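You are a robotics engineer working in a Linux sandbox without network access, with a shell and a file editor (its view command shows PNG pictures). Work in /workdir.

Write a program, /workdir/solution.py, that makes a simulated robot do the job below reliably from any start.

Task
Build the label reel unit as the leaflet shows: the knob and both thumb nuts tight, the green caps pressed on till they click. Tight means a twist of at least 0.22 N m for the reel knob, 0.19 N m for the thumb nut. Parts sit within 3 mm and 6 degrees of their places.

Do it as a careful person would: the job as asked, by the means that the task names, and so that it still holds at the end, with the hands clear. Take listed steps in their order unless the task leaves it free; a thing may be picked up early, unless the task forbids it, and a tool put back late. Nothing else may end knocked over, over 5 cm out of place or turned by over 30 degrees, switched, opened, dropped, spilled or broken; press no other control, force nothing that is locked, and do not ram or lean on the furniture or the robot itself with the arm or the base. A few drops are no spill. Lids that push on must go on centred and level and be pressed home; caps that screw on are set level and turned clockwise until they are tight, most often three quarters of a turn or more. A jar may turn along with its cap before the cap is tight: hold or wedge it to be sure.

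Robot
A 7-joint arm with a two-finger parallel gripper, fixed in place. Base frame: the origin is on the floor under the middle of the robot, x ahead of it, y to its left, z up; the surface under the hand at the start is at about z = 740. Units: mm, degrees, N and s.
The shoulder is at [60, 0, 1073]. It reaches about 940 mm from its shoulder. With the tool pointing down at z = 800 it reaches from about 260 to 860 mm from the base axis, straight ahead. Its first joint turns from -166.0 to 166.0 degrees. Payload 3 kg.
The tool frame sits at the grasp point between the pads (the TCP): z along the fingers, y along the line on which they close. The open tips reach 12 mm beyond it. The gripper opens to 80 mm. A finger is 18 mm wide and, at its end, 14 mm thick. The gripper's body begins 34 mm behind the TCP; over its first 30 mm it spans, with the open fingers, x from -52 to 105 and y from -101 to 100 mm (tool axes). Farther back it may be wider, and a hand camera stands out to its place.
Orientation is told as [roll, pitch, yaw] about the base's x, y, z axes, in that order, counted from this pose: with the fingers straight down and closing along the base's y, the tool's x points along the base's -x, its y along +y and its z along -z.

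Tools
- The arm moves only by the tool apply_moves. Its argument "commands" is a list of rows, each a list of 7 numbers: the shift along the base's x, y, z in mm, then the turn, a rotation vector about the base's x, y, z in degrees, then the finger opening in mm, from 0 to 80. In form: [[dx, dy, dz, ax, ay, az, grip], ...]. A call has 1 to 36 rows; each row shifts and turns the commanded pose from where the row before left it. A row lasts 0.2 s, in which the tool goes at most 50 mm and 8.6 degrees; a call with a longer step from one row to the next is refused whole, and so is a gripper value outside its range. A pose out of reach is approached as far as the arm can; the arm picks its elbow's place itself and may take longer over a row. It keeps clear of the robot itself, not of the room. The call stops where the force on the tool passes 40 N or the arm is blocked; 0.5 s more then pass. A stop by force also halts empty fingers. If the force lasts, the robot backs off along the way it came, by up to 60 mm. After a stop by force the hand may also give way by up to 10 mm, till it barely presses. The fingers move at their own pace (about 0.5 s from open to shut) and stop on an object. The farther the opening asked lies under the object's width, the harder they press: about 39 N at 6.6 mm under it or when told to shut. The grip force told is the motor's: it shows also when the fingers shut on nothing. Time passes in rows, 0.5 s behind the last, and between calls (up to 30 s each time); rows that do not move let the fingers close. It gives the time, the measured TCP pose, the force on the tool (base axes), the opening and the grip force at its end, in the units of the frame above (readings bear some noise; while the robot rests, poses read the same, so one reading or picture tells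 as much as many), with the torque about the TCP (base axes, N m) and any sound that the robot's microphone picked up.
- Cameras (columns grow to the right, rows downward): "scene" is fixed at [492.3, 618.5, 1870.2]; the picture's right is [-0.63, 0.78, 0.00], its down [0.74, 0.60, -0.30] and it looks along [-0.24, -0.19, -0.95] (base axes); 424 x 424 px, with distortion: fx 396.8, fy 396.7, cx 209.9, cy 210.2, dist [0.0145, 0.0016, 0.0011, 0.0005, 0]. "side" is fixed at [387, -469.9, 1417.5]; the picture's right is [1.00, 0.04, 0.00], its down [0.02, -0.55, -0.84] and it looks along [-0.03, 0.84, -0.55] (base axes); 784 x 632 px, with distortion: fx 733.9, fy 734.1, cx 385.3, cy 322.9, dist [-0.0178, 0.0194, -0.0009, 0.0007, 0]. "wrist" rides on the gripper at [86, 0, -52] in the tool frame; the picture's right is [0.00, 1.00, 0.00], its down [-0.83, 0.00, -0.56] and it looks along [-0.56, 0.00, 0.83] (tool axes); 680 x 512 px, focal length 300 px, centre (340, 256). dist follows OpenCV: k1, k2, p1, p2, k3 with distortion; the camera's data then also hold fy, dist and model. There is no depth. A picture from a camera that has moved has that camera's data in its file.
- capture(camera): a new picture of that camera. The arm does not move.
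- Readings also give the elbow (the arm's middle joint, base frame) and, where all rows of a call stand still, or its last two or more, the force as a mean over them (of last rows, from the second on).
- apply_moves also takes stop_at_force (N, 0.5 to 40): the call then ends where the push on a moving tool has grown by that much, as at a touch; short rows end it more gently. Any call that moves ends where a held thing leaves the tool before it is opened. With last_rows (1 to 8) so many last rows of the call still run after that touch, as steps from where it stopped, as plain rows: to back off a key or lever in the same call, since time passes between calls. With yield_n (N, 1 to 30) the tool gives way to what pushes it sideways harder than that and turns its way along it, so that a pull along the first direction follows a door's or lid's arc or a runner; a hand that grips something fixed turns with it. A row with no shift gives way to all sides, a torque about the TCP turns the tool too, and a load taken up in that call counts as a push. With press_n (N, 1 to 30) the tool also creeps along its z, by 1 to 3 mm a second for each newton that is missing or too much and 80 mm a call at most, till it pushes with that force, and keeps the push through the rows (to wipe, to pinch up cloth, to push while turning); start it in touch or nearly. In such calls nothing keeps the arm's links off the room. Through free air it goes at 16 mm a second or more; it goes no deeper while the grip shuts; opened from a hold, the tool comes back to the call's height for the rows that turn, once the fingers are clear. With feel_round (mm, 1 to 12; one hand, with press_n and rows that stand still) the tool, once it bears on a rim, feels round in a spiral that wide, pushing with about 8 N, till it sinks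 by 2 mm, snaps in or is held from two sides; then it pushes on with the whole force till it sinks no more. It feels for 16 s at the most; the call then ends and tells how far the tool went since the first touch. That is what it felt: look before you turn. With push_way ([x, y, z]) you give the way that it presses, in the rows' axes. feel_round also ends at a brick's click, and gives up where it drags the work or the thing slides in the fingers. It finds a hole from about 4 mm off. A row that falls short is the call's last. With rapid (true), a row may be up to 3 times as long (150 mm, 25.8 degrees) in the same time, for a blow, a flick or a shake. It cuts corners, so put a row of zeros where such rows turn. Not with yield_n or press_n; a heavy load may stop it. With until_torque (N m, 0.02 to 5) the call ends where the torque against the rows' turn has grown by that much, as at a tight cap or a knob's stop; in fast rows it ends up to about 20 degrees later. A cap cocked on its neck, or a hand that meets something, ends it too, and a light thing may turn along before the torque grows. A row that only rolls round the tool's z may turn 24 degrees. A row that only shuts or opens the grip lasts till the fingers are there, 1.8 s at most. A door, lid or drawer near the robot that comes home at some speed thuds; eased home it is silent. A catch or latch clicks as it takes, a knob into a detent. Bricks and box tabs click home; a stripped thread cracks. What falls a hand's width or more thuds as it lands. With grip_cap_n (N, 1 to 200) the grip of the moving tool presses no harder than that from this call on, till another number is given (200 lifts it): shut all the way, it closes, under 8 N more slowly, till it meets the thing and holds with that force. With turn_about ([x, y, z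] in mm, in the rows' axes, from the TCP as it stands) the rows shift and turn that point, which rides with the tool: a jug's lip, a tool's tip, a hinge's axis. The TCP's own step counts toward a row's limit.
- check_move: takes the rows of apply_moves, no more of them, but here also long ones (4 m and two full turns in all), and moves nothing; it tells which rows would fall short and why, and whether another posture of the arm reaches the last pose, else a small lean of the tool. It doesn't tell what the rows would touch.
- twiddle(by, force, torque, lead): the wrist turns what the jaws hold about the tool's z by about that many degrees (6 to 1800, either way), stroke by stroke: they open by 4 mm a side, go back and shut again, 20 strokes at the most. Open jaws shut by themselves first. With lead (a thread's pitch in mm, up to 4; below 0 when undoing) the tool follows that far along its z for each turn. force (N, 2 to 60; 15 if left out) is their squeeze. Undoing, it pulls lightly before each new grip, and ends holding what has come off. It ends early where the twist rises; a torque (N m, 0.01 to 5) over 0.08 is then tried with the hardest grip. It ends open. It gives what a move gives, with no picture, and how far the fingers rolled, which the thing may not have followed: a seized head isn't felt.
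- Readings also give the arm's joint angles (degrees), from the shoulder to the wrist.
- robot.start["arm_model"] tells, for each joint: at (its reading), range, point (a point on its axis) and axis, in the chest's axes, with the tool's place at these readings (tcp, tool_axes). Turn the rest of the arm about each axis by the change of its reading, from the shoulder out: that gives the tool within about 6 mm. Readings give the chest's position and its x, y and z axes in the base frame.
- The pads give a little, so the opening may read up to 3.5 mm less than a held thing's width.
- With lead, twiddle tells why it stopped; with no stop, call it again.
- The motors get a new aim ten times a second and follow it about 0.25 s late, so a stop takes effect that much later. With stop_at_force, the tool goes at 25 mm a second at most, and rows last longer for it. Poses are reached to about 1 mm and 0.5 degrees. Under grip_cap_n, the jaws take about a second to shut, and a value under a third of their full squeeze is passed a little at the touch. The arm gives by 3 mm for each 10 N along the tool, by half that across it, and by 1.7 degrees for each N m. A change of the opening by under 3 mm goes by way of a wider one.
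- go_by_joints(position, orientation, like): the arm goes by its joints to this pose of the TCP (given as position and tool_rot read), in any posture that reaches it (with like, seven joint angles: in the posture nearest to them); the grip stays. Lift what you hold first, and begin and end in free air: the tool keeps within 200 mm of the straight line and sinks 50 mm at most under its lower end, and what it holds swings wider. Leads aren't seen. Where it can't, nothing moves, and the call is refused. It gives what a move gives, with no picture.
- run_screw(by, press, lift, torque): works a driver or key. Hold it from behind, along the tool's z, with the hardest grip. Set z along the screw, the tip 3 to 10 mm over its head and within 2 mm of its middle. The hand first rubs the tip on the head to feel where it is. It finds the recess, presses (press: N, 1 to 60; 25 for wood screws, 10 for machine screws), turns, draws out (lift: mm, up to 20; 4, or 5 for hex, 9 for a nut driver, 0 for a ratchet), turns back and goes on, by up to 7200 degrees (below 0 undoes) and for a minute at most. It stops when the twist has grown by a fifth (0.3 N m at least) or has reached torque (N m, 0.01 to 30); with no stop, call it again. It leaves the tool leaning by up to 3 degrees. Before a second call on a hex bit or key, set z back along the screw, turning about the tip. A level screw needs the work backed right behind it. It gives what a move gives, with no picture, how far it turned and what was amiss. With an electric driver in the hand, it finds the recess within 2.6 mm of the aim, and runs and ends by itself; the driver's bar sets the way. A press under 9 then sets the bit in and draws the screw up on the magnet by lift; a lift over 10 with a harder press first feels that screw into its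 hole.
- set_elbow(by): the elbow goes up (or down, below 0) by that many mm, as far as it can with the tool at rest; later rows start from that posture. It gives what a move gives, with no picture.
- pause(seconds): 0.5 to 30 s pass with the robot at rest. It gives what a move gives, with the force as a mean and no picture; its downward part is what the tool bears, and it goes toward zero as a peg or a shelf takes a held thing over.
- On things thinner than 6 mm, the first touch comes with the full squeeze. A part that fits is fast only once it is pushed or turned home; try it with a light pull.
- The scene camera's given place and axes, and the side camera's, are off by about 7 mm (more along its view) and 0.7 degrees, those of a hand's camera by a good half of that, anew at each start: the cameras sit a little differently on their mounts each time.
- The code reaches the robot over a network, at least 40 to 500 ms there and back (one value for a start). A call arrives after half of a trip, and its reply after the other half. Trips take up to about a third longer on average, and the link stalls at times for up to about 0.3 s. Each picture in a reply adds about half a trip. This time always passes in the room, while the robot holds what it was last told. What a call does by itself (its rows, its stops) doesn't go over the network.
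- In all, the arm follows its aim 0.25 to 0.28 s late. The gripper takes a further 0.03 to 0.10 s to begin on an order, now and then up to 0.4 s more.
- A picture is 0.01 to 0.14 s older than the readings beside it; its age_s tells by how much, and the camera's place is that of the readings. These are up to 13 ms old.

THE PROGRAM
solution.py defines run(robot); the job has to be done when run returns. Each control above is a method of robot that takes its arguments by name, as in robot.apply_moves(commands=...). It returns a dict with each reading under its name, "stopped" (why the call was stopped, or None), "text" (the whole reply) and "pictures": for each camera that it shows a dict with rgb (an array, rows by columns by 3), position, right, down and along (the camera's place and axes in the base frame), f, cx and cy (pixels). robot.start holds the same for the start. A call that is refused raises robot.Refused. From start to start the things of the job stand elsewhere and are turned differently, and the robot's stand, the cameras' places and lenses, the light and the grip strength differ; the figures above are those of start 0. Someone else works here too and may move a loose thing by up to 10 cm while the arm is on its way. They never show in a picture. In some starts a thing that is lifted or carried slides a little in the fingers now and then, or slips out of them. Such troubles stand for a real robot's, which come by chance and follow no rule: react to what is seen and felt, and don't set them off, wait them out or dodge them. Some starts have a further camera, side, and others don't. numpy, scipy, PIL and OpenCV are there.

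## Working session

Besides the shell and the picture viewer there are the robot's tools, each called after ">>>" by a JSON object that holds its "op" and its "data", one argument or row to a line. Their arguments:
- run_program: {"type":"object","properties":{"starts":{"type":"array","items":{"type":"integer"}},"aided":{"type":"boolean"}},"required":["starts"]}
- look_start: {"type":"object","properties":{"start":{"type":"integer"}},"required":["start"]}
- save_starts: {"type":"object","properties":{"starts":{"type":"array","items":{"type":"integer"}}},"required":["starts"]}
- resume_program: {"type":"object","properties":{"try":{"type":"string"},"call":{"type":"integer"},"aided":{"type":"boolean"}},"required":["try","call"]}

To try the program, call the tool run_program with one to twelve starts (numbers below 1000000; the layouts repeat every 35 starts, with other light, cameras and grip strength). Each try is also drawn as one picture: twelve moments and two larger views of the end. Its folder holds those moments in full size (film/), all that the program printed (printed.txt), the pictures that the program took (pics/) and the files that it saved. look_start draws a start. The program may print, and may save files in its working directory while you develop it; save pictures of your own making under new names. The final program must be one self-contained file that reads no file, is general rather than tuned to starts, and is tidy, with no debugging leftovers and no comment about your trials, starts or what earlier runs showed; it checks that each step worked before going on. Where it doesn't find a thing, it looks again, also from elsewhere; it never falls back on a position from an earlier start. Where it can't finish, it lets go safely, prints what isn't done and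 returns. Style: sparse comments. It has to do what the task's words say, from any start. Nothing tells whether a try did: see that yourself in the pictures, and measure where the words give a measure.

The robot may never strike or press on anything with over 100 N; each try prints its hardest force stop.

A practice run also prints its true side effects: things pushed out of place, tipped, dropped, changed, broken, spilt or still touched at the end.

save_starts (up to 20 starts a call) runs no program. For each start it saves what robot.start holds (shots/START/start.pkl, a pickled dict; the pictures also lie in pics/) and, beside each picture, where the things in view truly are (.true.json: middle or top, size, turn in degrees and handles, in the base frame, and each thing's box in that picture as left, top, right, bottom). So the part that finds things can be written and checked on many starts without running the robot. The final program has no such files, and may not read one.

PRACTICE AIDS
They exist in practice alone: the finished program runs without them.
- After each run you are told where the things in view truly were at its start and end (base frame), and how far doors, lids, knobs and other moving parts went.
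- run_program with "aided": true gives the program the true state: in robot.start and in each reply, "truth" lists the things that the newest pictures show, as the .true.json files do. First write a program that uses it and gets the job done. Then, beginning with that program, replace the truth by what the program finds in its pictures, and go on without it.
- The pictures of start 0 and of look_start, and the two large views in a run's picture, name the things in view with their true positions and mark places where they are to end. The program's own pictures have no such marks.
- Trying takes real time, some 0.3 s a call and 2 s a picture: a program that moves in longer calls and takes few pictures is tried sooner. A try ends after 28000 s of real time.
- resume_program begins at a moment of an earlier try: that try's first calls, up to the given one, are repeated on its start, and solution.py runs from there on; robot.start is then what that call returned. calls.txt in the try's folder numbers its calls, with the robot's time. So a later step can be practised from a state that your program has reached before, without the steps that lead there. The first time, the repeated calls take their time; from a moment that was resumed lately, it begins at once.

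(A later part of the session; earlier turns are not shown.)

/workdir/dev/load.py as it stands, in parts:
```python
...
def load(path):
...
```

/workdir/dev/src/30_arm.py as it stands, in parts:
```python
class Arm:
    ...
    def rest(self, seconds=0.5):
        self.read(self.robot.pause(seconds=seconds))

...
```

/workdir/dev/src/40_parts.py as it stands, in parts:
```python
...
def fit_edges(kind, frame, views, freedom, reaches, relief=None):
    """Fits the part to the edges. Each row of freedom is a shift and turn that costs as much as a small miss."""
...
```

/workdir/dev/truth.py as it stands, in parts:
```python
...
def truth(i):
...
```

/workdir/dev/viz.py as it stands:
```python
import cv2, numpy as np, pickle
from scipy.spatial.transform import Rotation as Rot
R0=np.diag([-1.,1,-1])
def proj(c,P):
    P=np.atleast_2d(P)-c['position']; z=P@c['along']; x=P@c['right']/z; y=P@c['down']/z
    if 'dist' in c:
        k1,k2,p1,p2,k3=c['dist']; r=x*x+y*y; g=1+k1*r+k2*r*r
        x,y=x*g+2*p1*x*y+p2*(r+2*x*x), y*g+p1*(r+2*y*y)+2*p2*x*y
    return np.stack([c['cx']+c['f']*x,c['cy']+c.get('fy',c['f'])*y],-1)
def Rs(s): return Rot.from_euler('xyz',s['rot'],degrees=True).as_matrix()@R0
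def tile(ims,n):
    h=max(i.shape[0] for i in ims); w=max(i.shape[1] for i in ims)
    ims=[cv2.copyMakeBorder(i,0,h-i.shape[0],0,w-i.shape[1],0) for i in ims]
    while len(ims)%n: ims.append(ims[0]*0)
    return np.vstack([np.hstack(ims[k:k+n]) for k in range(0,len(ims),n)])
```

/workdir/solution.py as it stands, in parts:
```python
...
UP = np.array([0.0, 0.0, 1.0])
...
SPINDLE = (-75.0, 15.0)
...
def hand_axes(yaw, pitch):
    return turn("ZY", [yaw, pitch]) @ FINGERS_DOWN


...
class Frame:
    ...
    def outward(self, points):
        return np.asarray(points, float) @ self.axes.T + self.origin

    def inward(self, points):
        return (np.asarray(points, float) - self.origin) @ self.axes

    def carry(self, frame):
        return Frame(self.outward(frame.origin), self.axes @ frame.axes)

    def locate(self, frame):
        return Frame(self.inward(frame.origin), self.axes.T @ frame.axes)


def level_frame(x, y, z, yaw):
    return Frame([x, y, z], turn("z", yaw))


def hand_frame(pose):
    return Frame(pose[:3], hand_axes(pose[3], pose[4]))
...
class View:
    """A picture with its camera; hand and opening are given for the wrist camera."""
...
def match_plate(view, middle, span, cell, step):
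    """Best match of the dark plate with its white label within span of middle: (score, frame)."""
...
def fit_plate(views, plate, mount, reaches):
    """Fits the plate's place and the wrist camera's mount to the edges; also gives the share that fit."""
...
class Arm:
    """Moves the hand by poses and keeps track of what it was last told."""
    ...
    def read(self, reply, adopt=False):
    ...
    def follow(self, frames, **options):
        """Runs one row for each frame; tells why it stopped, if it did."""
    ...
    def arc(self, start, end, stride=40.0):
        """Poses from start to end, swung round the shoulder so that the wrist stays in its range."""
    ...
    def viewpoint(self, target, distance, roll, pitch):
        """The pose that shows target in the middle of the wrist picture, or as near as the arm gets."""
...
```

```bash
cd /workdir/dev; cat src/50_bench.py; cat collect.py load.py truth.py t_det.py
```

```text
class Relief:
    """How high things stand over each spot of the bench, as a map in the plate's frame."""
    LOW, HIGH, CELL = np.array([-640.0, -420.0]), np.array([860.0, 560.0]), 2.0

    def __init__(self, plate, heights):
        self.plate, self.heights, self.widened = plate, heights, {}

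    def copy(self):
        return Relief(self.plate, self.heights.copy())

    def cells(self, points):
        return (self.plate.inward(points)[..., :2] - self.LOW) / self.CELL

    def add(self, corners):
        outline = cv2.convexHull((self.cells(corners) * 16).astype(np.int32))
        mask = np.zeros(self.heights.shape, np.uint8)
        cv2.fillConvexPoly(mask, outline, 1, shift=4)
        np.maximum(self.heights, corners[:, 2].max(), out=self.heights, where=mask > 0)
        self.widened = {}

    def under(self, points, margin=0):
        """The greatest height within margin of each point."""
        if margin not in self.widened:
            size = 2 * int(margin / self.CELL) + 1
            self.widened[margin] = cv2.dilate(self.heights, cv2.getStructuringElement(cv2.MORPH_ELLIPSE, (size, size)))
        i, j = np.moveaxis(np.rint(self.cells(points)).astype(int), -1, 0)
        return self.widened[margin][np.clip(j, 0, self.heights.shape[0] - 1), np.clip(i, 0, self.heights.shape[1] - 1)]

    def hides(self, points, eye):
        path = points[:, None] + np.arange(5.0, 200.0, 3.0)[:, None] * unit(eye - points)[:, None]
        return ((self.under(path) > path[..., 2] + 3) & (path[..., 2] < eye[2])).any(1)


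class Bench:
    """What is known of the bench: the plate, what stands round it, and the parts."""
    AREA = ((-450.0, -280.0), (600.0, 380.0))
    TRAY_FLOOR, TRAY_RIM, PEG_TOP, CLUTTER = 5.0, 8.5, 21.0, 45.0

    def __init__(self, plate, views):
        self.plate, self.z, self.parts = plate, plate.origin[2] - PLATE_HEIGHT, []
        spots = plate.outward(ground_grid((-300, -230), (400, 100), 8.0, -PLATE_HEIGHT))
        samples = [view.sample(view.linear, pixels)[view.shows(pixels)]
                   for view, pixels in ((view, view.project(spots)) for view in views)]
        self.colour = np.median(np.log(np.concatenate(samples) + 0.002), axis=0)
        for view in views:
            view.classify(self.colour)
        self.grid = plate.outward(ground_grid(Relief.LOW, Relief.HIGH, Relief.CELL, -PLATE_HEIGHT))
        self.fixed = Relief(plate, np.full(self.grid.shape[:2], self.z, np.float32))
        self.bare, self.seen = self.mosaic(views, "bench", 0.0)
        self.top = np.zeros(self.bare.shape, np.uint8)
        cv2.fillConvexPoly(self.top, cv2.convexHull(cv2.findNonZero(cv2.erode(
            (self.bare > 0.8).astype(np.uint8), np.ones((5, 5), np.uint8)))), 1)
        self.add_plate()
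        self.leaflet = self.add_leaflet()
        self.add_trays(views)

    def mosaic(self, views, colour, height):
        """The most that any view shows of a colour at each spot, and how many views show the spot."""
        most, count = np.zeros(self.grid.shape[:2], np.float32), np.zeros(self.grid.shape[:2], int)
        for view in views:
            pixels = view.project(self.grid + height * UP)
            shown = view.shows(pixels)
            most = np.maximum(most, view.sample(view.colours[colour], pixels) * shown)
            count += shown
        return most, count

    def add_plate(self):
        solids = [block(2 * PLATE_HALF[0], 2 * PLATE_HALF[1], -8, 0), cylinder(6, 0, SPINDLE_TOP, middle=SPINDLE)]
        solids += [block(26, 20, -20, -4, (x, y)) for x in (-105, 105) for y in (-80, 80)]
        solids += [cylinder(4, 0, SHAFT_TOP, middle=place) for place in SHAFTS]
        solids += [cylinder(6, 0, POST_TOP, middle=place) for place in POSTS]
        solids += [cylinder(3, 0, STUD_TOP, middle=place) for place in POSTS]
        solids += [cylinder(3, 0, PIN_TOP, middle=place) for place in PINS]
        for solid in solids:
            self.fixed.add(self.plate.outward(solid.corners()))

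    def add_leaflet(self):
        def paint(x, y):
            inside = (np.abs(x) < 214) & (y > 0)
            return np.where(inside, -1.0 * (y < 24), 1.0 * ((np.abs(x) < 234) & (y > -16) & (y < 24)))

        score, foot = best_match(np.where(self.seen > 0, self.bare, 0.5), self.grid, paint, 245, np.arange(-30, 31, 1.5))
        if score < 0.15:
            return None
        for y in np.arange(0.0, 300.0, 4.0):
            self.fixed.add(foot.outward(block(436, 5, 0, min(y + 4, 156) * np.tan(np.radians(60)), (0, y + 1)).corners()))
        return foot

    def add_trays(self, views):
        blue, _ = self.mosaic(views, "tray", 6.0)
        blue *= 1 - self.mosaic(views, "bench", 6.0)[0]
        self.trays = []
        for length, width, pegs in ((220, 70, ()), (212, 62, (-78, -26, 26, 78))):
            def paint(x, y):
                return 1.0 * ((np.abs(x) < length / 2) & (np.abs(y) < width / 2))

            score, tray = best_match(blue, self.grid, paint, 125, np.arange(-90, 90, 6))
            if score < 0.5:
                continue
            _, tray = best_match(blue, self.grid, paint, 125, tray.yaw - self.plate.yaw + np.arange(-4, 4.1, 1))
            self.trays.append(tray)
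            blue[paint(*np.moveaxis(tray.inward(self.grid)[..., :2], -1, 0)) > 0] = 0
            solids = [block(length, width, 0, self.TRAY_FLOOR)]
            solids += [block(length, 4, 0, self.TRAY_RIM, (0, side * (width / 2 - 2))) for side in (-1, 1)]
            solids += [block(4, width, 0, self.TRAY_RIM, (side * (length / 2 - 2), 0)) for side in (-1, 1)]
            solids += [cylinder(4, 0, self.PEG_TOP, middle=(x, 0)) for x in pegs]
            for solid in solids:
                self.fixed.add(tray.outward(solid.corners()))

    def add_clutter(self):
        """Whatever else covers the bench counts as a low obstacle."""
        known = self.relief().under(self.grid, 14) > self.z + 1
        other = ((self.bare < 0.3) & (self.seen > 0) & (self.top > 0) & ~known).astype(np.uint8)
        other = cv2.morphologyEx(other, cv2.MORPH_OPEN, np.ones((15, 15), np.uint8))
        self.fixed.heights[other > 0] = self.z + self.CLUTTER
        self.fixed.widened = {}

    def relief(self, without=None):
        relief = self.fixed.copy()
        for part in self.parts:
            if part is not without and part.frame is not None:
                for solid in part.kind.solids:
                    relief.add(part.frame.outward(solid.corners()))
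        return relief

    def stances(self, kind, fallen):
        """The ways in which the part may rest."""
        def spun(axes, period, size):
            steps = int(np.ceil(np.radians(period) * size / 6))
            return [turn("z", yaw) @ axes for yaw in np.arange(steps) * period / steps]

        if not fallen:
            return spun(np.eye(3), min(kind.period, 180), kind.radius) if kind.period > 45 else [np.eye(3)]
        size = max(kind.radius, kind.height / 2)
        stances = [] if kind is FLANGE else spun(turn("x", 90), 180 if len(kind.solids) == 1 else 360, size)
        if kind is SENSOR:
            stances += spun(turn("y", 90), 180, size)
        return stances

    def settle(self, kind, frame, views, relief):
        """Refines a rough place of a part: (how sure it is, frame)."""
        shifts = np.concatenate([ground_grid((-4.5, -4.5), (5, 5), 1.5, z).reshape(-1, 3) for z in (0.0, 4.0)])
        shifts = shifts if len(views) > 1 else shifts[shifts[:, 2] == 0]
        level = kind.period == 0 and abs(frame.axes[2, 2]) > 0.9
        turns = (0,) if level else (-15, 0, 15) if kind is KNOB else (-4, 0, 4)
        middle, trials = frame.outward(kind.middle), []
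        for angle in turns:
            axes = turn("z", angle) @ frame.axes
            trial = Frame(middle - axes @ kind.middle, axes)
            scores, _ = colour_match(kind, trial, views, shifts, 1.5)
            trials.append((scores.max(), Frame(trial.origin + shifts[scores.argmax()], axes)))
        frame = max(trials, key=lambda trial: trial[0])[1]
        freedom = np.diag([3.0, 3.0, 2.0, 0.0, 0.0, 8.0])[[True, True, len(views) > 1, False, False, not level]]
        frame, share = fit_edges(kind, frame, views, freedom, (3.0, 2.0, 1.5), relief)
        score, weight = colour_match(kind, frame, views, np.zeros((1, 3)), 2.0, relief)
        return (score[0] + share) / 2 * min(1.0, weight[0] / 0.6) * (score[0] > 0.3), frame

    def search(self, kind, views, fallen=False, near=None, without=None):
        """The likeliest place of a part of this kind that is not yet known: (how sure it is, frame)."""
        relief = self.relief(without)
        spots = self.plate.outward(ground_grid(*self.AREA, 3.0, -PLATE_HEIGHT).reshape(-1, 3))
        if near is not None:
            spots = spots[np.linalg.norm((spots - near[0])[:, :2], axis=1) < near[1]]
        i, j = np.rint(relief.cells(spots)).astype(int).T
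        floor = relief.under(spots)
        free = (self.top[j, i] > 0) & (floor < self.z + (PLATE_HEIGHT + 1 if fallen else self.TRAY_RIM + 1))
        spots[:, 2] = np.where(floor < self.z + PLATE_HEIGHT - 1, np.minimum(floor, self.z + self.TRAY_FLOOR), floor)
        spots, stances = spots[free], self.stances(kind, fallen)
        if not stances:
            return 0.0, None
        lift = kind.resting(np.zeros(3), stances[0]).outward(kind.middle)
        votes, shown = [], []
        for view in views:
            pixels = view.project(spots + lift)
            shown.append(view.shows(pixels))
            votes.append(view.sample(cv2.blur(view.colours[kind.colour], (7, 7)), pixels) * shown[-1])
        likely = np.sum(votes, 0) > np.maximum(0.45 * np.sum(shown, 0), 0.3)
        spots, shown = spots[likely], np.array(shown)[:, likely]
        _, tiles = np.unique(spots[:, :2] // 48, axis=0, return_inverse=True)
        rough = []
        for tile in np.unique(tiles):
            here = tiles.ravel() == tile
            middle = spots[here].mean(0)
            chosen = [view for view, sees in zip(views, shown) if sees[here].mean() > 0.5]
            chosen = sorted(chosen, key=lambda view: np.linalg.norm(view.camera.origin - middle))[:4]
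            best = (0.2, None, None)
            for axes in stances if chosen else ():
                frame = kind.resting(middle, axes)
                scores, weights = colour_match(kind, frame, chosen, spots[here] - middle, 2.5)
                scores *= np.minimum(1.0, 0.7 + 0.15 * weights)
                if scores.max() > best[0]:
                    best = (scores.max(), Frame(frame.origin + spots[here][scores.argmax()] - middle, axes), chosen)
            if best[1] is not None:
                rough.append(best)
        rough.sort(key=lambda entry: -entry[0])
        found = [self.settle(kind, frame, chosen, relief) for _, frame, chosen in rough[:6]]
        return max(found, key=lambda entry: entry[0], default=(0.0, None))
def run(robot):
    import pickle
    arm=Arm(robot); raw=[]
    def go(pose): arm.follow([hand_frame(p) for p in arm.arc(arm.pose,pose)])
    def look(target,d,roll,pitch):
        go(arm.viewpoint(np.array(target,float),d,roll,pitch))
        pic=robot.capture(camera='wrist')['pictures']['wrist']
        raw.append((pic,arm.hand.origin,arm.hand.axes,arm.width,arm.reply['joint angles'],arm.aim.origin))
        v=View(pic,arm.hand,arm.width); v.camera=v.corrected(arm.mount); return v
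    first=[View(p,arm.hand if k=='wrist' else None) for k,p in robot.start['pictures'].items()]
    s,plate=max((match_plate(v,(200,0),750,6.,6) for v in first),key=lambda a:a[0])
    views=[look(plate.origin,380,0,30)]
    s2,plate=match_plate(views[0],plate.origin,80,2.5,2)
    plate,m,sh=fit_plate(views,plate,arm.mount,(5,3))
    for d,roll,pitch in((270,-70,12),(250,0,0),(260,80,30),(260,170,8)):
        views.append(look(plate.origin+15*UP,d,roll,pitch))
    plate,arm.mount,sh2=fit_plate(views,plate,arm.mount,(8,5,3,2,1.5))
    go(arm.viewpoint(plate.origin,380,90,20))
    for x,y in((-270,130),(-270,-110),(50,-170),(330,-110),(330,140)):
        look(plate.outward([x,y,-20]),350,0,25)
    print(np.round([s,s2,sh,sh2,*plate.origin,plate.yaw,*arm.mount],2).tolist())
    pickle.dump(dict(raw=raw,plate=(plate.origin,plate.axes),mount=arm.mount),open('views.pkl','wb'))
import sys,pickle,time,glob,os
sys.path.insert(0,'/workdir/dev')
exec(''.join(open(f).read() for f in sorted(glob.glob('/workdir/dev/src/*.py'))))
from truth import truth
from viz import tile
def load(path):
    d=pickle.load(open(path,'rb')); vs=[]
    for pic,o,a,w,*rest in d['raw']:
        v=View(pic,Frame(o,a),w); v.camera=v.corrected(d['mount']); v.rest=rest; vs.append(v)
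    plate,m=Frame(*d['plate']),d['mount']
    if '/006_' in path:
        plate,m,_=fit_plate(vs[:5],plate,m,(3,2,1.5))
        for v in vs: v.camera=v.corrected(m)
    return vs,plate,m
SETS={int(p.split('start')[1].split('/')[0]):p for p in sorted(glob.glob('/workdir/runs/*/views.pkl'))}
SETS=dict(sorted(SETS.items()))
import json, numpy as np
def truth(i):
    out=[]
    for c in ['scene','wrist','side']:
        try: t=json.load(open(f'/workdir/shots/{i}/pics/000_{c}.true.json'))['things']
        except FileNotFoundError: continue
        for x in t:
            if not any(o['name']==x['name'] and o.get('centre')==x.get('centre') for o in out): out.append(x)
    return out
exec(open('/workdir/dev/load.py').read())
np.set_printoptions(suppress=True,linewidth=200,precision=1)
def tr(i,kind): return [t for t in truth(i) if t['name'].endswith(kind.name)]
ims=[]
for i,p in SETS.items():
    if len(sys.argv)>1 and str(i) not in sys.argv[1:]: continue
    vs,plate,m=load(p); t0=time.time()
    b=Bench(plate,vs); out=[]; t1=time.time()
    for kind in KINDS:
        for n in range(kind.count):
            s,f=b.search(kind,vs)
            if f is None: out.append(kind.name[-4:]+' NONE'); continue
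            part=Part(kind,f); b.parts.append(part)
            e=min((part.middle-t['centre']-[0,0,b.z-740] for t in tr(i,kind)),key=np.linalg.norm)
            out.append(f"{kind.name.split()[-1][:3]} {s:.2f}"+(f" ERR{e}" if np.linalg.norm(e)>3 else ''))
    t2=time.time()
    nxt=[round(float(b.search(k,vs)[0]),2) for k in KINDS]
    b.add_clutter()
    print(i,f'{t1-t0:.0f}s {t2-t1:.0f}s',' '.join(out),'| next',nxt)
    h=b.relief().heights; im=cv2.applyColorMap(np.clip(np.sqrt(h-b.z+.01)*20,0,255).astype(np.uint8),cv2.COLORMAP_TURBO)//2+(b.bare*120).astype(np.uint8)[...,None]
    ims.append(im[::-1][60:430,90:690])
cv2.imwrite('/workdir/dev/t.png',tile(ims[:9],3))
```

```bash
cd /workdir; ls start0 start0/pics pics | head -40; python3 -c "
import sys; sys.path.insert(0,'dev')
from truth import truth
for t in truth(0): print(t)
"; cat dev/xlib.py; cat dev/viz.py; cat runs/004_start0/calls.txt | head -20; ls runs/004_start0 runs/004_start0/pics runs/003_start0/pics
```

```text
pics:

start0:
pics

start0/pics:
000_scene.json
000_scene.png
000_side.json
000_side.png
000_wrist.json
000_wrist.png
{'name': 'spacer collar', 'centre': [70.0, 741.0, 747.0], 'size': [26.0, 26.0, 14.0], 'yaw': -79.0, 'tilt': 0, 'foot_top_z': [740.0, 754.0], 'box': [330, 241, 341, 251]}
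{'name': 'reel flange', 'centre': [179.0, 589.0, 751.0], 'size': [96.0, 96.0, 22.0], 'yaw': 164.0, 'tilt': 0, 'foot_top_z': [740.0, 762.0], 'box': [256, 226, 287, 258]}
{'name': 'reel flange', 'centre': [-16.0, 602.0, 751.0], 'size': [96.0, 96.0, 22.0], 'yaw': 156.0, 'tilt': 0, 'foot_top_z': [740.0, 762.0], 'box': [296, 181, 329, 211]}
{'name': 'small label roll', 'centre': [214.0, 757.0, 770.0], 'size': [59.0, 59.0, 60.0], 'yaw': -132.0, 'tilt': 0, 'foot_top_z': [740.0, 800.0], 'box': [300, 275, 327, 300]}
{'name': 'label sensor', 'centre': [239.0, 676.0, 763.0], 'size': [40.0, 18.0, 46.0], 'yaw': -16.0, 'tilt': 0, 'foot_top_z': [740.0, 786.0], 'box': [274, 269, 292, 284]}
{'name': 'drive roller', 'centre': [681.0, 366.0, 772.0], 'size': [26.0, 26.0, 64.0], 'yaw': 87.0, 'tilt': 0, 'foot_top_z': [740.0, 804.0], 'box': [82, 326, 99, 337]}
{'name': 'pressure roller', 'centre': [610.0, 351.0, 772.0], 'size': [22.0, 22.0, 64.0], 'yaw': 142.0, 'tilt': 0, 'foot_top_z': [740.0, 804.0], 'box': [98, 301, 112, 311]}
{'name': 'guide roller', 'centre': [535.0, 69.0, 772.0], 'size': [18.0, 18.0, 64.0], 'yaw': 48.0, 'tilt': 0, 'foot_top_z': [740.0, 804.0], 'box': [45, 215, 59, 227]}
{'name': 'guide roller', 'centre': [475.0, 294.0, 772.0], 'size': [18.0, 18.0, 64.0], 'yaw': 50.0, 'tilt': 0, 'foot_top_z': [740.0, 804.0], 'box': [118, 249, 129, 260]}
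{'name': 'bearing bar', 'centre': [200.0, 374.0, 747.0], 'size': [124.0, 22.0, 14.0], 'yaw': 173.0, 'tilt': 0, 'foot_top_z': [740.0, 754.0], 'box': [191, 186, 226, 219]}
{'name': 'reel knob', 'centre': [68.0, 467.0, 750.0], 'size': [36.0, 36.0, 21.0], 'yaw': -62.0, 'tilt': 0, 'foot_top_z': [740.0, 761.0], 'box': [255, 182, 267, 194]}
{'name': 'thumb nut', 'centre': [278.0, 238.0, 748.0], 'size': [26.0, 26.0, 17.0], 'yaw': -53.0, 'tilt': 0, 'foot_top_z': [740.0, 757.0], 'box': [152, 189, 161, 199]}
{'name': 'thumb nut', 'centre': [729.0, 267.0, 748.0], 'size': [26.0, 26.0, 17.0], 'yaw': -153.0, 'tilt': 0, 'foot_top_z': [740.0, 757.0], 'box': [48, 316, 60, 327]}
{'name': 'shaft cap', 'centre': [522.0, 430.0, 748.0], 'size': [16.0, 16.0, 16.0], 'yaw': 19.0, 'tilt': 0, 'foot_top_z': [740.0, 756.0], 'box': [147, 296, 154, 303]}
{'name': 'shaft cap', 'centre': [542.0, 209.0, 748.0], 'size': [16.0, 16.0, 16.0], 'yaw': -158.0, 'tilt': 0, 'foot_top_z': [740.0, 756.0], 'box': [85, 253, 91, 258]}
{'name': 'small parts tray', 'centre': [436.0, 221.0, 744.0], 'size': [220.0, 70.0, 8.0], 'yaw': -45.0, 'tilt': 0, 'foot_top_z': [740.0, 748.0], 'box': [79, 215, 155, 246]}
import numpy as np, pickle
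from scipy.spatial.transform import Rotation as Rot
R0=np.diag([-1.,1,-1]); Z=np.array([0,0,1.])
def Rof(r): return Rot.from_euler('xyz',r['tool_rot'],degrees=True).as_matrix()@R0
def tool(yaw,pitch=0,roll=0): return Rot.from_euler('ZYX',[yaw,pitch,roll],degrees=True).as_matrix()@R0
class X:
    def __init__(s,robot): s.b=robot; s.r=robot.start; s.g=80; s.shots=[]
    def show(s,tag=''):
        r=s.r; print(tag,r['t'],r['position'],r['tool_rot'],'F',r['force'],'M',r['moment'],'w',r['width'],r['finger_force'],r['stopped'])
    def go(s,p,R=None,g=None,step=45,**kw):
        if g is not None: s.g=g
        r=s.r; p0=np.array(r['position']); Ra=Rof(r)
        if R is None: R=Ra
        d=np.array(p)-p0; w=Rot.from_matrix(R@Ra.T).as_rotvec(degrees=True)
        n=int(max(1,np.ceil(np.linalg.norm(d)/step),np.ceil(np.linalg.norm(w)/8)))
        s.r=s.b.apply_moves(commands=[list(d/n)+list(w/n)+[s.g]]*n,**kw)
        s.show()
    def shot(s,cam='wrist',tag=''):
        c=s.b.capture(camera=cam)['pictures'][cam]
        s.shots.append(dict(c,tag=tag,cam=cam,tcp=s.r['position'],rot=s.r['tool_rot'],width=s.r['width']))
    def look(s,at,dist,yaw,pitch,tag='',roll=0):
        R=tool(yaw,pitch,roll); al=R@np.array([-.562,0,.827]); 
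        s.go(np.array(at)-al*dist-R@np.array([86,0,-52.]),R); s.shot(tag=tag)
    def save(s): pickle.dump(s.shots,open('shots.pkl','wb'))
import cv2, numpy as np, pickle
from scipy.spatial.transform import Rotation as Rot
R0=np.diag([-1.,1,-1])
def proj(c,P):
    P=np.atleast_2d(P)-c['position']; z=P@c['along']; x=P@c['right']/z; y=P@c['down']/z
    if 'dist' in c:
        k1,k2,p1,p2,k3=c['dist']; r=x*x+y*y; g=1+k1*r+k2*r*r
        x,y=x*g+2*p1*x*y+p2*(r+2*x*x), y*g+p1*(r+2*y*y)+2*p2*x*y
    return np.stack([c['cx']+c['f']*x,c['cy']+c.get('fy',c['f'])*y],-1)
def Rs(s): return Rot.from_euler('xyz',s['rot'],degrees=True).as_matrix()@R0
def tile(ims,n):
    h=max(i.shape[0] for i in ims); w=max(i.shape[1] for i in ims)
    ims=[cv2.copyMakeBorder(i,0,h-i.shape[0],0,w-i.shape[1],0) for i in ims]
    while len(ims)%n: ims.append(ims[0]*0)
    return np.vstack([np.hstack(ims[k:k+n]) for k in range(0,len(ims),n)])
1 2.4 s apply_moves
2 2.9 s capture
3 5.1 s apply_moves
4 5.5 s capture
5 7.9 s apply_moves
6 8.4 s capture
7 10.9 s apply_moves
8 11.3 s capture
9 13.5 s apply_moves
10 14.0 s capture
11 16.8 s apply_moves
12 17.2 s capture
13 19.6 s apply_moves
14 20.1 s capture
15 22.6 s apply_moves
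16 23.1 s capture
17 26.0 s apply_moves
18 26.5 s capture
19 29.1 s apply_moves
20 29.5 s capture
runs/003_start0/pics:
000_scene.json
000_scene.png
000_side.json
000_side.png
000_wrist.json
000_wrist.png
002_wrist.json
002_wrist.png
004_wrist.json
004_wrist.png
007_wrist.json
007_wrist.png
009_wrist.json
009_wrist.png
011_wrist.json
011_wrist.png
014_wrist.json
014_wrist.png
016_wrist.json
016_wrist.png
019_wrist.json
019_wrist.png
021_wrist.json
021_wrist.png
023_wrist.json
023_wrist.png

runs/004_start0:
calls.txt
film
film.png
pics
printed.txt
shots.pkl
solution.py

runs/004_start0/pics:
000_scene.json
000_scene.png
000_side.json
000_side.png
000_wrist.json
000_wrist.png
002_wrist.json
002_wrist.png
005_wrist.json
005_wrist.png
007_wrist.json
007_wrist.png
010_wrist.json
010_wrist.png
012_wrist.json
012_wrist.png
015_wrist.json
015_wrist.png
017_wrist.json
017_wrist.png
020_wrist.json
020_wrist.png
022_wrist.json
022_wrist.png
025_wrist.json
025_wrist.png
027_wrist.json
027_wrist.png
030_wrist.json
030_wrist.png
032_wrist.json
032_wrist.png
038_wrist.json
038_wrist.png
043_wrist.json
043_wrist.png
048_wrist.json
048_wrist.png
053_wrist.json
053_wrist.png
058_wrist.json
058_wrist.png
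062_side.json
062_side.png
065_side.json
065_side.png
067_side.json
067_side.png
069_side.json
069_side.png
071_wrist.json
071_wrist.png
073_side.json
073_side.png
074_wrist.json
074_wrist.png
```

View /workdir/start0/pics/000_side.png

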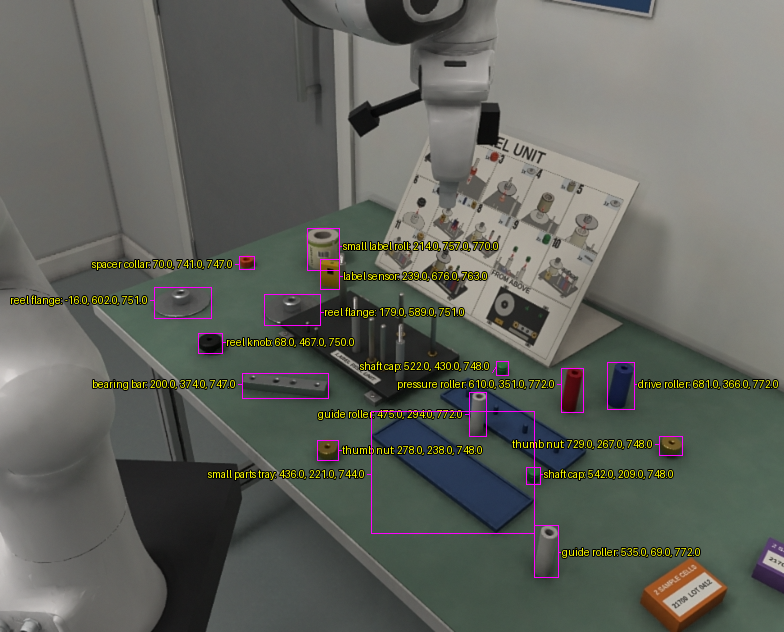

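```bash
cd /workdir/dev; python3 -c "
import cv2
for n in (7,11,14,16,19,21,23): print(n, cv2.imread(f'l{n}.png').shape)
"; python3 - <<'E'
import sys; sys.path.insert(0,'/workdir/dev')
from viz import *
ims=[cv2.imread(f'/workdir/runs/003_start0/pics/{n:03d}_wrist.png') for n in (7,11,14,16,19,21)]
cv2.imwrite('/workdir/dev/t2.png',tile(ims,3))
E
```

```text
7 (1178, 1564, 3)
11 (1178, 1564, 3)
14 (1178, 1564, 3)
16 (1178, 1564, 3)
19 (1178, 1564, 3)
21 (1178, 1564, 3)
23 (1178, 1564, 3)
```

View /workdir/dev/t2.png

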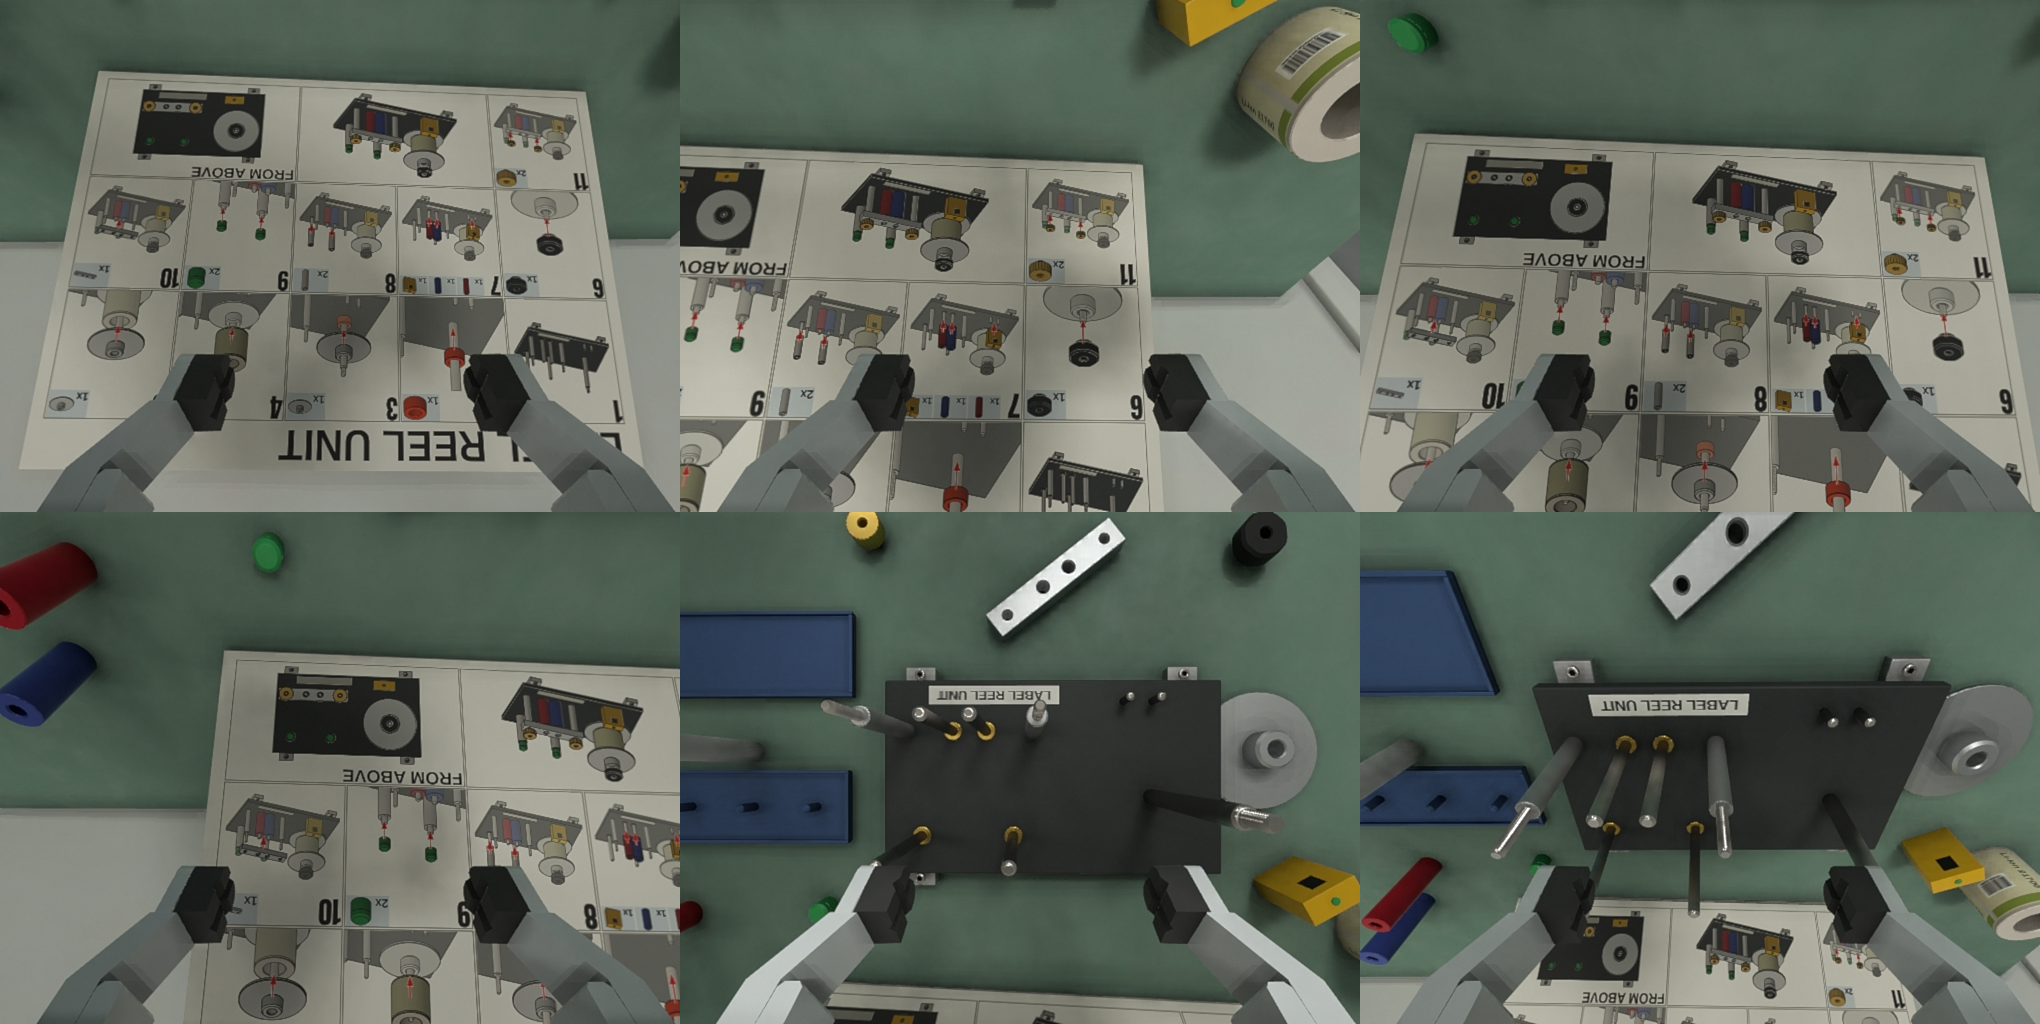

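```bash
cd /workdir/dev; cat > build.py <<'E'
import sys,glob
src=[open(f).read().rstrip('\n')+'\n' for f in sorted(glob.glob('/workdir/dev/src/*.py'))]
extra=[open('/workdir/dev/'+f).read() for f in sys.argv[1:]]
open('/workdir/solution.py','w').write('\n\n'.join(src+extra))
E
cat > x1.py <<'E'
import pickle
LOG=open('log.txt','w')
def log(*a):
    print(*[np.round(x,2).tolist() if isinstance(x,(np.ndarray,float,np.floating)) else x for x in a],file=LOG,flush=True)
class Exp:
    def __init__(s,robot):
        s.robot=robot; s.arm=Arm(robot)
    def go(s,pose): return s.arm.follow([hand_frame(p) for p in s.arm.arc(s.arm.pose,np.array(pose,float))])
    def line(s,shift,step=10,**kw):
        a=s.arm.aim; n=int(np.linalg.norm(shift)/step)+1
        return s.arm.follow([Frame(a.origin+np.array(shift)*(k+1)/n,a.axes) for k in range(n)],**kw)
    def state(s,tag):
        r=s.arm.reply; log(tag,'t',r['t'],'tcp(plate)',s.plate.inward(s.arm.hand.origin),'F',s.arm.force,'M',r['moment'],'w',r['width'],r['finger_force'],'stop',r['stopped'],'|',r['text'][:260].split('\n')[0] if r['stopped'] else '', [k+':'+str(r[k]) for k in r if k not in('stopped','text','t','position','tool_rot','force','moment','width','finger_force','joint angles','elbow','chest position','chest axes','pictures','mean force','truth')])
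    def look(s,target,d,roll,pitch):
        s.go(s.arm.viewpoint(np.array(target,float),d,roll,pitch)); return s.arm.look()
    def calibrate(s):
        arm=s.arm
        first=[View(p,arm.hand if k=='wrist' else None) for k,p in s.robot.start['pictures'].items()]
        _,plate=max((match_plate(v,(200,0),750,6.,6) for v in first),key=lambda a:a[0])
        views=[s.look(plate.origin,380,0,30)]
        s2,plate=match_plate(views[0],plate.origin,80,2.5,2)
        plate,m,sh=fit_plate(views,plate,arm.mount,(5,3))
        for d,roll,pitch in((270,-70,12),(250,0,0),(260,80,30),(260,170,8)):
            views.append(s.look(plate.origin+15*UP,d,roll,pitch))
        s.plate,arm.mount,sh2=fit_plate(views,plate,arm.mount,(8,5,3,2,1.5))
        s.go(arm.viewpoint(plate.origin,380,90,20))
        log('plate',s.plate.origin,s.plate.yaw,arm.mount,sh2)
        pickle.dump((s.plate.origin,s.plate.axes,arm.mount),open('cal.pkl','wb'))
    def restore(s,path):
        o,a,s.arm.mount=pickle.load(open(path,'rb')); s.plate=Frame(o,a)
    def up(s,z=950):
        s.line([0,0,z-s.arm.aim.origin[2]],30)
    def settle(s,target):
        for k in range(3):
            s.arm.rest(); e=target.origin-s.arm.hand.origin
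            if np.linalg.norm(e[:2])<0.25: break
            s.arm.follow([Frame(s.arm.aim.origin+e*[1,1,0],s.arm.aim.axes)]*2)
        log('  settle',k,e)
    def pick(s,kind,xy,yaw,h,pyaw=0,pitch=0,width=None,slide=None):
        arm=s.arm; z=s.plate.origin[2]-20; width=width or kind.width
        f=level_frame(*xy,z,pyaw); arm.grip=80
        s.go([*xy,950,yaw,pitch]); s.line([0,0,z+h+90-950],30); v1=arm.look()
        s.line([0,0,-50],25); v2=arm.look()
        f,sh=fit_edges(kind,f,[v1,v2],np.diag([3,3,1,0,0,8.])[[0,1,2,5]],(6,3,2,1.5))
        log(kind.name,'fit',f.origin-[*xy,z],f.yaw-pyaw,sh)
        if kind.period: yaw+=f.yaw-pyaw
        arm.grip=min(80,width+16); t=hand_frame([*f.origin[:2],z+h+40,yaw,pitch])
        arm.follow([t,t]); s.line([0,0,-40],8); arm.rest()
        arm.grip=0; arm.follow([arm.aim]*4,grip_cap_n=30); arm.rest(); s.state('  grip')
        s.held=arm.hand.locate(f); s.held.origin[1]=0; s.kind=kind
        if slide is not None: s.line(slide,5)
        s.up(); s.state('  lifted')
    def inhand(s):
        v=s.arm.look(); H=s.arm.hand
        fr=np.zeros((5,6)); fr[:3,:3]=H.axes.T*np.array([2,1,2])[:,None]; fr[3,3:]=H.axes[:,1]*4; fr[4,3:]=H.axes[:,0]*1
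        f,sh=fit_edges(s.kind,H.carry(s.held),[v],fr,(6,3,2,1.5))
        g=H.locate(f); log('  inhand',s.held.origin,'->',g.origin,Rotation.from_matrix(g.axes@s.held.axes.T).as_rotvec(degrees=True),sh)
    def above(s,xy,bottom,yaw,pitch=0,off=(0,0)):
        axes=hand_axes(yaw,pitch); p=s.plate.outward([xy[0]+off[0],xy[1]+off[1],bottom])-axes@s.held.origin
        s.go([*p[:2],950,yaw,pitch]); s.line([0,0,p[2]-950],20); s.settle(Frame(p,axes)); s.inhand()
    def bottom(s): return s.plate.inward(s.arm.hand.outward(s.held.origin))
    def down(s,bottom,step=2,force=6):
        st=s.line([0,0,bottom-s.bottom()[2]],step,stop_at_force=force); s.state('  down'); log('  bottom',s.bottom()); return st
    def release(s,more=12):
        s.arm.grip=min(80,s.arm.width+more); s.arm.follow([s.arm.aim]*4); s.state('  open'); s.up(); s.arm.look()
def run(robot):
    e=Exp(robot); e.calibrate(); Y=e.plate.yaw+90
    e.pick(COLLAR,(70,741),85,15.5); e.above(SPINDLE,122,Y); e.down(68); e.release()
    e.pick(FLANGE,(-16,602),95,18); e.above(SPINDLE,122,Y); e.down(66); e.release()
    e.pick(ROLL,(214,757),135,58); e.above(SPINDLE,122,Y); e.down(25); e.release()
    e.pick(FLANGE,(179,589),135,18,slide=[-25,25,0]); e.above(SPINDLE,122,Y); e.down(74); e.release()
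    e.pick(KNOB,(68,467),-62+135,20,pyaw=-62); e.above(SPINDLE,122,Y); e.down(95,1,4)
    log(e.arm.reply['text'])
    e.arm.look()
E
python3 build.py x1.py
```

```text
(no output)
```

>>> {"op": "run_program", "data": {
  "starts": [0]
}}

```text
start 0: the program ran to its end; ended at 279 s after 149 calls; force stops 1, the hardest at 45 N; side effects: lu knob is still touched; picture: runs/008_start0/film.png
truly, at the start (base frame, mm): spacer collar middle [70.0, 741.0, 747.0], turned -79.0 degrees; reel flange middle [179.0, 589.0, 751.0], turned 164.0 degrees; reel flange middle [-16.0, 602.0, 751.0], turned 156.0 degrees; small label roll middle [214.0, 757.0, 770.0], turned -132.0 degrees; label sensor middle [239.0, 676.0, 763.0], turned -16.0 degrees; drive roller middle [681.0, 366.0, 772.0], turned 87.0 degrees; pressure roller middle [610.0, 351.0, 772.0], turned 142.0 degrees; guide roller middle [535.0, 69.0, 772.0], turned 48.0 degrees; guide roller middle [475.0, 294.0, 772.0], turned 50.0 degrees; bearing bar middle [200.0, 374.0, 747.0], turned 173.0 degrees; reel knob middle [68.0, 467.0, 750.0], turned -62.0 degrees; thumb nut middle [278.0, 238.0, 748.0], turned -53.0 degrees; thumb nut middle [729.0, 267.0, 748.0], turned -153.0 degrees; shaft cap middle [522.0, 430.0, 748.0], turned 19.0 degrees; shaft cap middle [542.0, 209.0, 748.0], turned -158.0 degrees; small parts tray middle [436.0, 221.0, 744.0], turned -45.0 degrees
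truly, at the end (base frame, mm): spacer collar middle [272.0, 547.0, 767.0], turned -131.0 degrees; reel flange middle [179.0, 589.0, 751.0], turned 164.0 degrees; reel flange middle [272.0, 547.0, 785.0], turned 101.0 degrees; small label roll middle [273.0, 547.0, 808.0], turned 133.0 degrees; label sensor middle [239.0, 676.0, 763.0], turned -16.0 degrees; drive roller middle [681.0, 366.0, 772.0], turned 87.0 degrees; pressure roller middle [610.0, 351.0, 772.0], turned 142.0 degrees; guide roller middle [535.0, 69.0, 772.0], turned 48.0 degrees; guide roller middle [475.0, 294.0, 772.0], turned 50.0 degrees; bearing bar middle [200.0, 374.0, 747.0], turned 173.0 degrees; reel knob middle [274.0, 550.0, 885.0], turned -88.0 degrees; thumb nut middle [278.0, 238.0, 748.0], turned -53.0 degrees; thumb nut middle [729.0, 267.0, 748.0], turned -153.0 degrees; shaft cap middle [522.0, 430.0, 748.0], turned 19.0 degrees; shaft cap middle [542.0, 209.0, 748.0], turned -158.0 degrees; leaflet middle [524.0, 661.0, 873.0], turned -48.0 degrees
```

```bash
cd /workdir; cat runs/008_start0/log.txt
```

```text
plate [313.89, 483.72, 760.62] -44.7 [-3.67, -1.3, -1.51, 0.25, -0.05, -0.12] 0.82
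spacer collar fit [0.22, -0.22, -0.52] 3.92 0.81
  grip t 56.5 tcp(plate) [-353.55, 10.01, -4.12] F [0.16, 0.02, 0.12] M [-0.01, 0.01, -0.03] w 24.5 26.9 stop None |  []
  lifted t 59.0 tcp(plate) [-354.33, 11.07, 189.28] F [0.3, 0.8, 0.6] M [-0.02, 0.0, -0.01] w 24.5 27.0 stop None |  ["joints allow a turn about the tool's z of:[120.0, -230.0]"]
  settle 1 [0.17, 0.06, -0.18]
  inhand [-1.36, 0.0, 16.4] -> [-1.93, -0.26, 16.0] [-0.05, -1.07, 0.0] 0.8
  down t 76.5 tcp(plate) [-74.51, 13.48, 86.28] F [1.5, 2.8, 0.8] M [-0.01, -0.04, -0.02] w 24.5 27.0 stop None |  ["joints allow a turn about the tool's z of:[130.0, -270.0]"]
  bottom [-74.5, 14.89, 69.88]
  open t 78.5 tcp(plate) [-74.37, 13.62, 85.38] F [0.35, 0.39, 0.23] M [0.01, 0.02, 0.02] w 36.5 0.1 stop None |  ["joints allow a turn about the tool's z of:[130.0, -270.0]"]
reel flange fit [0.22, 0.26, 0.16] 0.43 0.74
  grip t 103.0 tcp(plate) [-317.13, -148.09, -0.72] F [-0.32, -0.06, 0.14] M [-0.08, -0.01, 0.01] w 29.8 27.2 stop None |  []
  lifted t 105.3 tcp(plate) [-316.85, -148.37, 190.28] F [1.2, 0.9, -0.6] M [-0.04, -0.02, -0.03] w 29.8 26.6 stop None |  ["joints allow a turn about the tool's z of:[110.0, -240.0]"]
  settle 2 [-0.56, 0.44, -1.06]
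  inhand [-0.83, 0.0, 19.12] -> [-0.46, -0.21, 18.54] [0.04, -0.94, 0.0] 0.62
  down t 127.4 tcp(plate) [-74.93, 14.47, 84.38] F [3.0, 1.6, 0.6] M [0.0, 0.03, 0.01] w 29.8 26.8 stop None |  ["joints allow a turn about the tool's z of:[130.0, -270.0]"]
  bottom [-74.86, 15.3, 65.26]
  open t 129.3 tcp(plate) [-75.21, 13.48, 83.38] F [0.65, 0.37, -0.05] M [0.0, -0.04, -0.01] w 41.7 0.1 stop None |  ["joints allow a turn about the tool's z of:[130.0, -270.0]"]
label roll fit [0.35, -0.38, 0.56] 2.86 0.83
  grip t 153.8 tcp(plate) [-262.79, 123.58, 37.08] F [-0.25, -0.18, -0.06] M [0.04, 0.03, -0.06] w 58.5 26.8 stop None |  []
  lifted t 156.0 tcp(plate) [-261.95, 123.15, 190.88] F [0.3, 0.3, -0.8] M [0.0, 0.0, -0.02] w 58.5 27.2 stop None |  ["joints allow a turn about the tool's z of:[180.0, -170.0]"]
  settle 2 [0.08, -0.21, 1.04]
  inhand [0.09, 0.0, 56.51] -> [-0.17, -0.56, 56.85] [-0.03, -0.72, 0.0] 0.86
  down t 182.2 tcp(plate) [-74.71, 14.82, 80.88] F [-0.5, 0.5, -1.2] M [-0.03, 0.02, 0.01] w 58.5 27.0 stop None |  ["joints allow a turn about the tool's z of:[130.0, -270.0]"]
  bottom [-74.91, 14.73, 24.36]
  open t 184.2 tcp(plate) [-74.71, 14.68, 81.08] F [0.17, -0.12, -0.48] M [0.0, 0.01, -0.02] w 70.8 0.0 stop None |  ["joints allow a turn about the tool's z of:[130.0, -270.0]"]
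reel flange fit [-0.23, -0.0, 0.31] 1.35 0.6
  grip t 210.9 tcp(plate) [-168.92, -15.65, 20.18] F [-0.36, -0.45, 2.87] M [-0.14, -0.2, -0.05] w 0.2 30.1 stop None |  ['stops so far:1, the hardest at 45 N']
  lifted t 215.8 tcp(plate) [-203.71, -15.04, 190.18] F [-0.3, -0.2, -0.2] M [-0.02, 0.03, 0.03] w 0.2 30.3 stop None |  ["joints allow a turn about the tool's z of:[170.0, -190.0]", 'stops so far:1, the hardest at 45 N']
  settle 1 [-0.01, -0.24, -1.53]
  inhand [-4.17, 0.0, 39.45] -> [-5.15, -0.74, 42.92] [-0.84, -4.06, -0.0] 0.23
  down t 232.6 tcp(plate) [-75.02, 10.86, 125.58] F [-0.4, 0.0, 0.0] M [0.0, 0.02, 0.03] w 0.2 30.5 stop stopped in row 21: the force on the tool changed by as much as was asked; the commanded pose now lies on the row's line, as far along as the tool got | t: 232.6 ["joints allow a turn about the tool's z of:[100.0, -270.0]", 'stops so far:1, the hardest at 45 N', "stopped in row 21:the force on the tool changed by as much as was asked; the commanded pose now lies on the row's line, as far along as the tool got"]
  bottom [-75.2, 16.2, 86.27]
  open t 234.7 tcp(plate) [-74.95, 10.93, 125.58] F [0.04, 0.03, 0.13] M [-0.01, 0.01, 0.03] w 12.1 0.0 stop None |  ["joints allow a turn about the tool's z of:[100.0, -270.0]", 'stops so far:1, the hardest at 45 N']
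reel knob fit [-1.26, -4.23, 4.13] -1.99 0.35
  grip t 257.8 tcp(plate) [-161.14, -189.29, -0.02] F [-0.08, 0.16, -0.07] M [-0.02, -0.01, -0.01] w 34.4 26.9 stop None |  ['stops so far:1, the hardest at 45 N']
  lifted t 260.2 tcp(plate) [-159.59, -189.58, 189.68] F [0.0, -0.1, -0.1] M [0.04, -0.02, 0.04] w 34.4 27.7 stop None |  ["joints allow a turn about the tool's z of:[100.0, -220.0]", 'stops so far:1, the hardest at 45 N']
  settle 2 [0.7, 0.4, 0.37]
  inhand [-0.46, 0.0, 15.84] -> [-3.12, -0.42, 18.77] [-0.2, 0.65, 0.0] 0.41
  down t 276.9 tcp(plate) [-75.0, 14.12, 133.98] F [0.8, 0.2, -0.5] M [0.02, 0.01, -0.01] w 34.4 26.9 stop stopped in row 5: the force on the tool changed by as much as was asked; the commanded pose now lies on the row's line, as far along as the tool got | t: 276.9 ["joints allow a turn about the tool's z of:[100.0, -270.0]", 'stops so far:1, the hardest at 45 N', "stopped in row 5:the force on the tool changed by as much as was asked; the commanded pose now lies on the row's line, as far along as the tool got"]
  bottom [-75.05, 14.52, 118.13]
t: 276.9
position: [270.5, 546.5, 894.6]
tool_rot: [0.2, 0.2, 45.3]
force: [0.8, 0.2, -0.5]
moment: [0.02, 0.01, -0.01]
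width: 34.4
finger_force: 26.9
joint angles: [59.4, 20.5, 9.7, 119.5, -4.8, 40.5, 26.8]
elbow: [143.5, 169.0, 1340.0]
joints allow a turn about the tool's z of: [100.0, -270.0]
chest position: [0.1, -0.0, 1073.0]
chest axes: [[1.0, 0.0, 0.0], [0.0, 1.0, 0.0], [0.0, 0.0, 1.0]]
stops so far: 1, the hardest at 45 N
stopped in row 5: the force on the tool changed by as much as was asked; the commanded pose now lies on the row's line, as far along as the tool got
```

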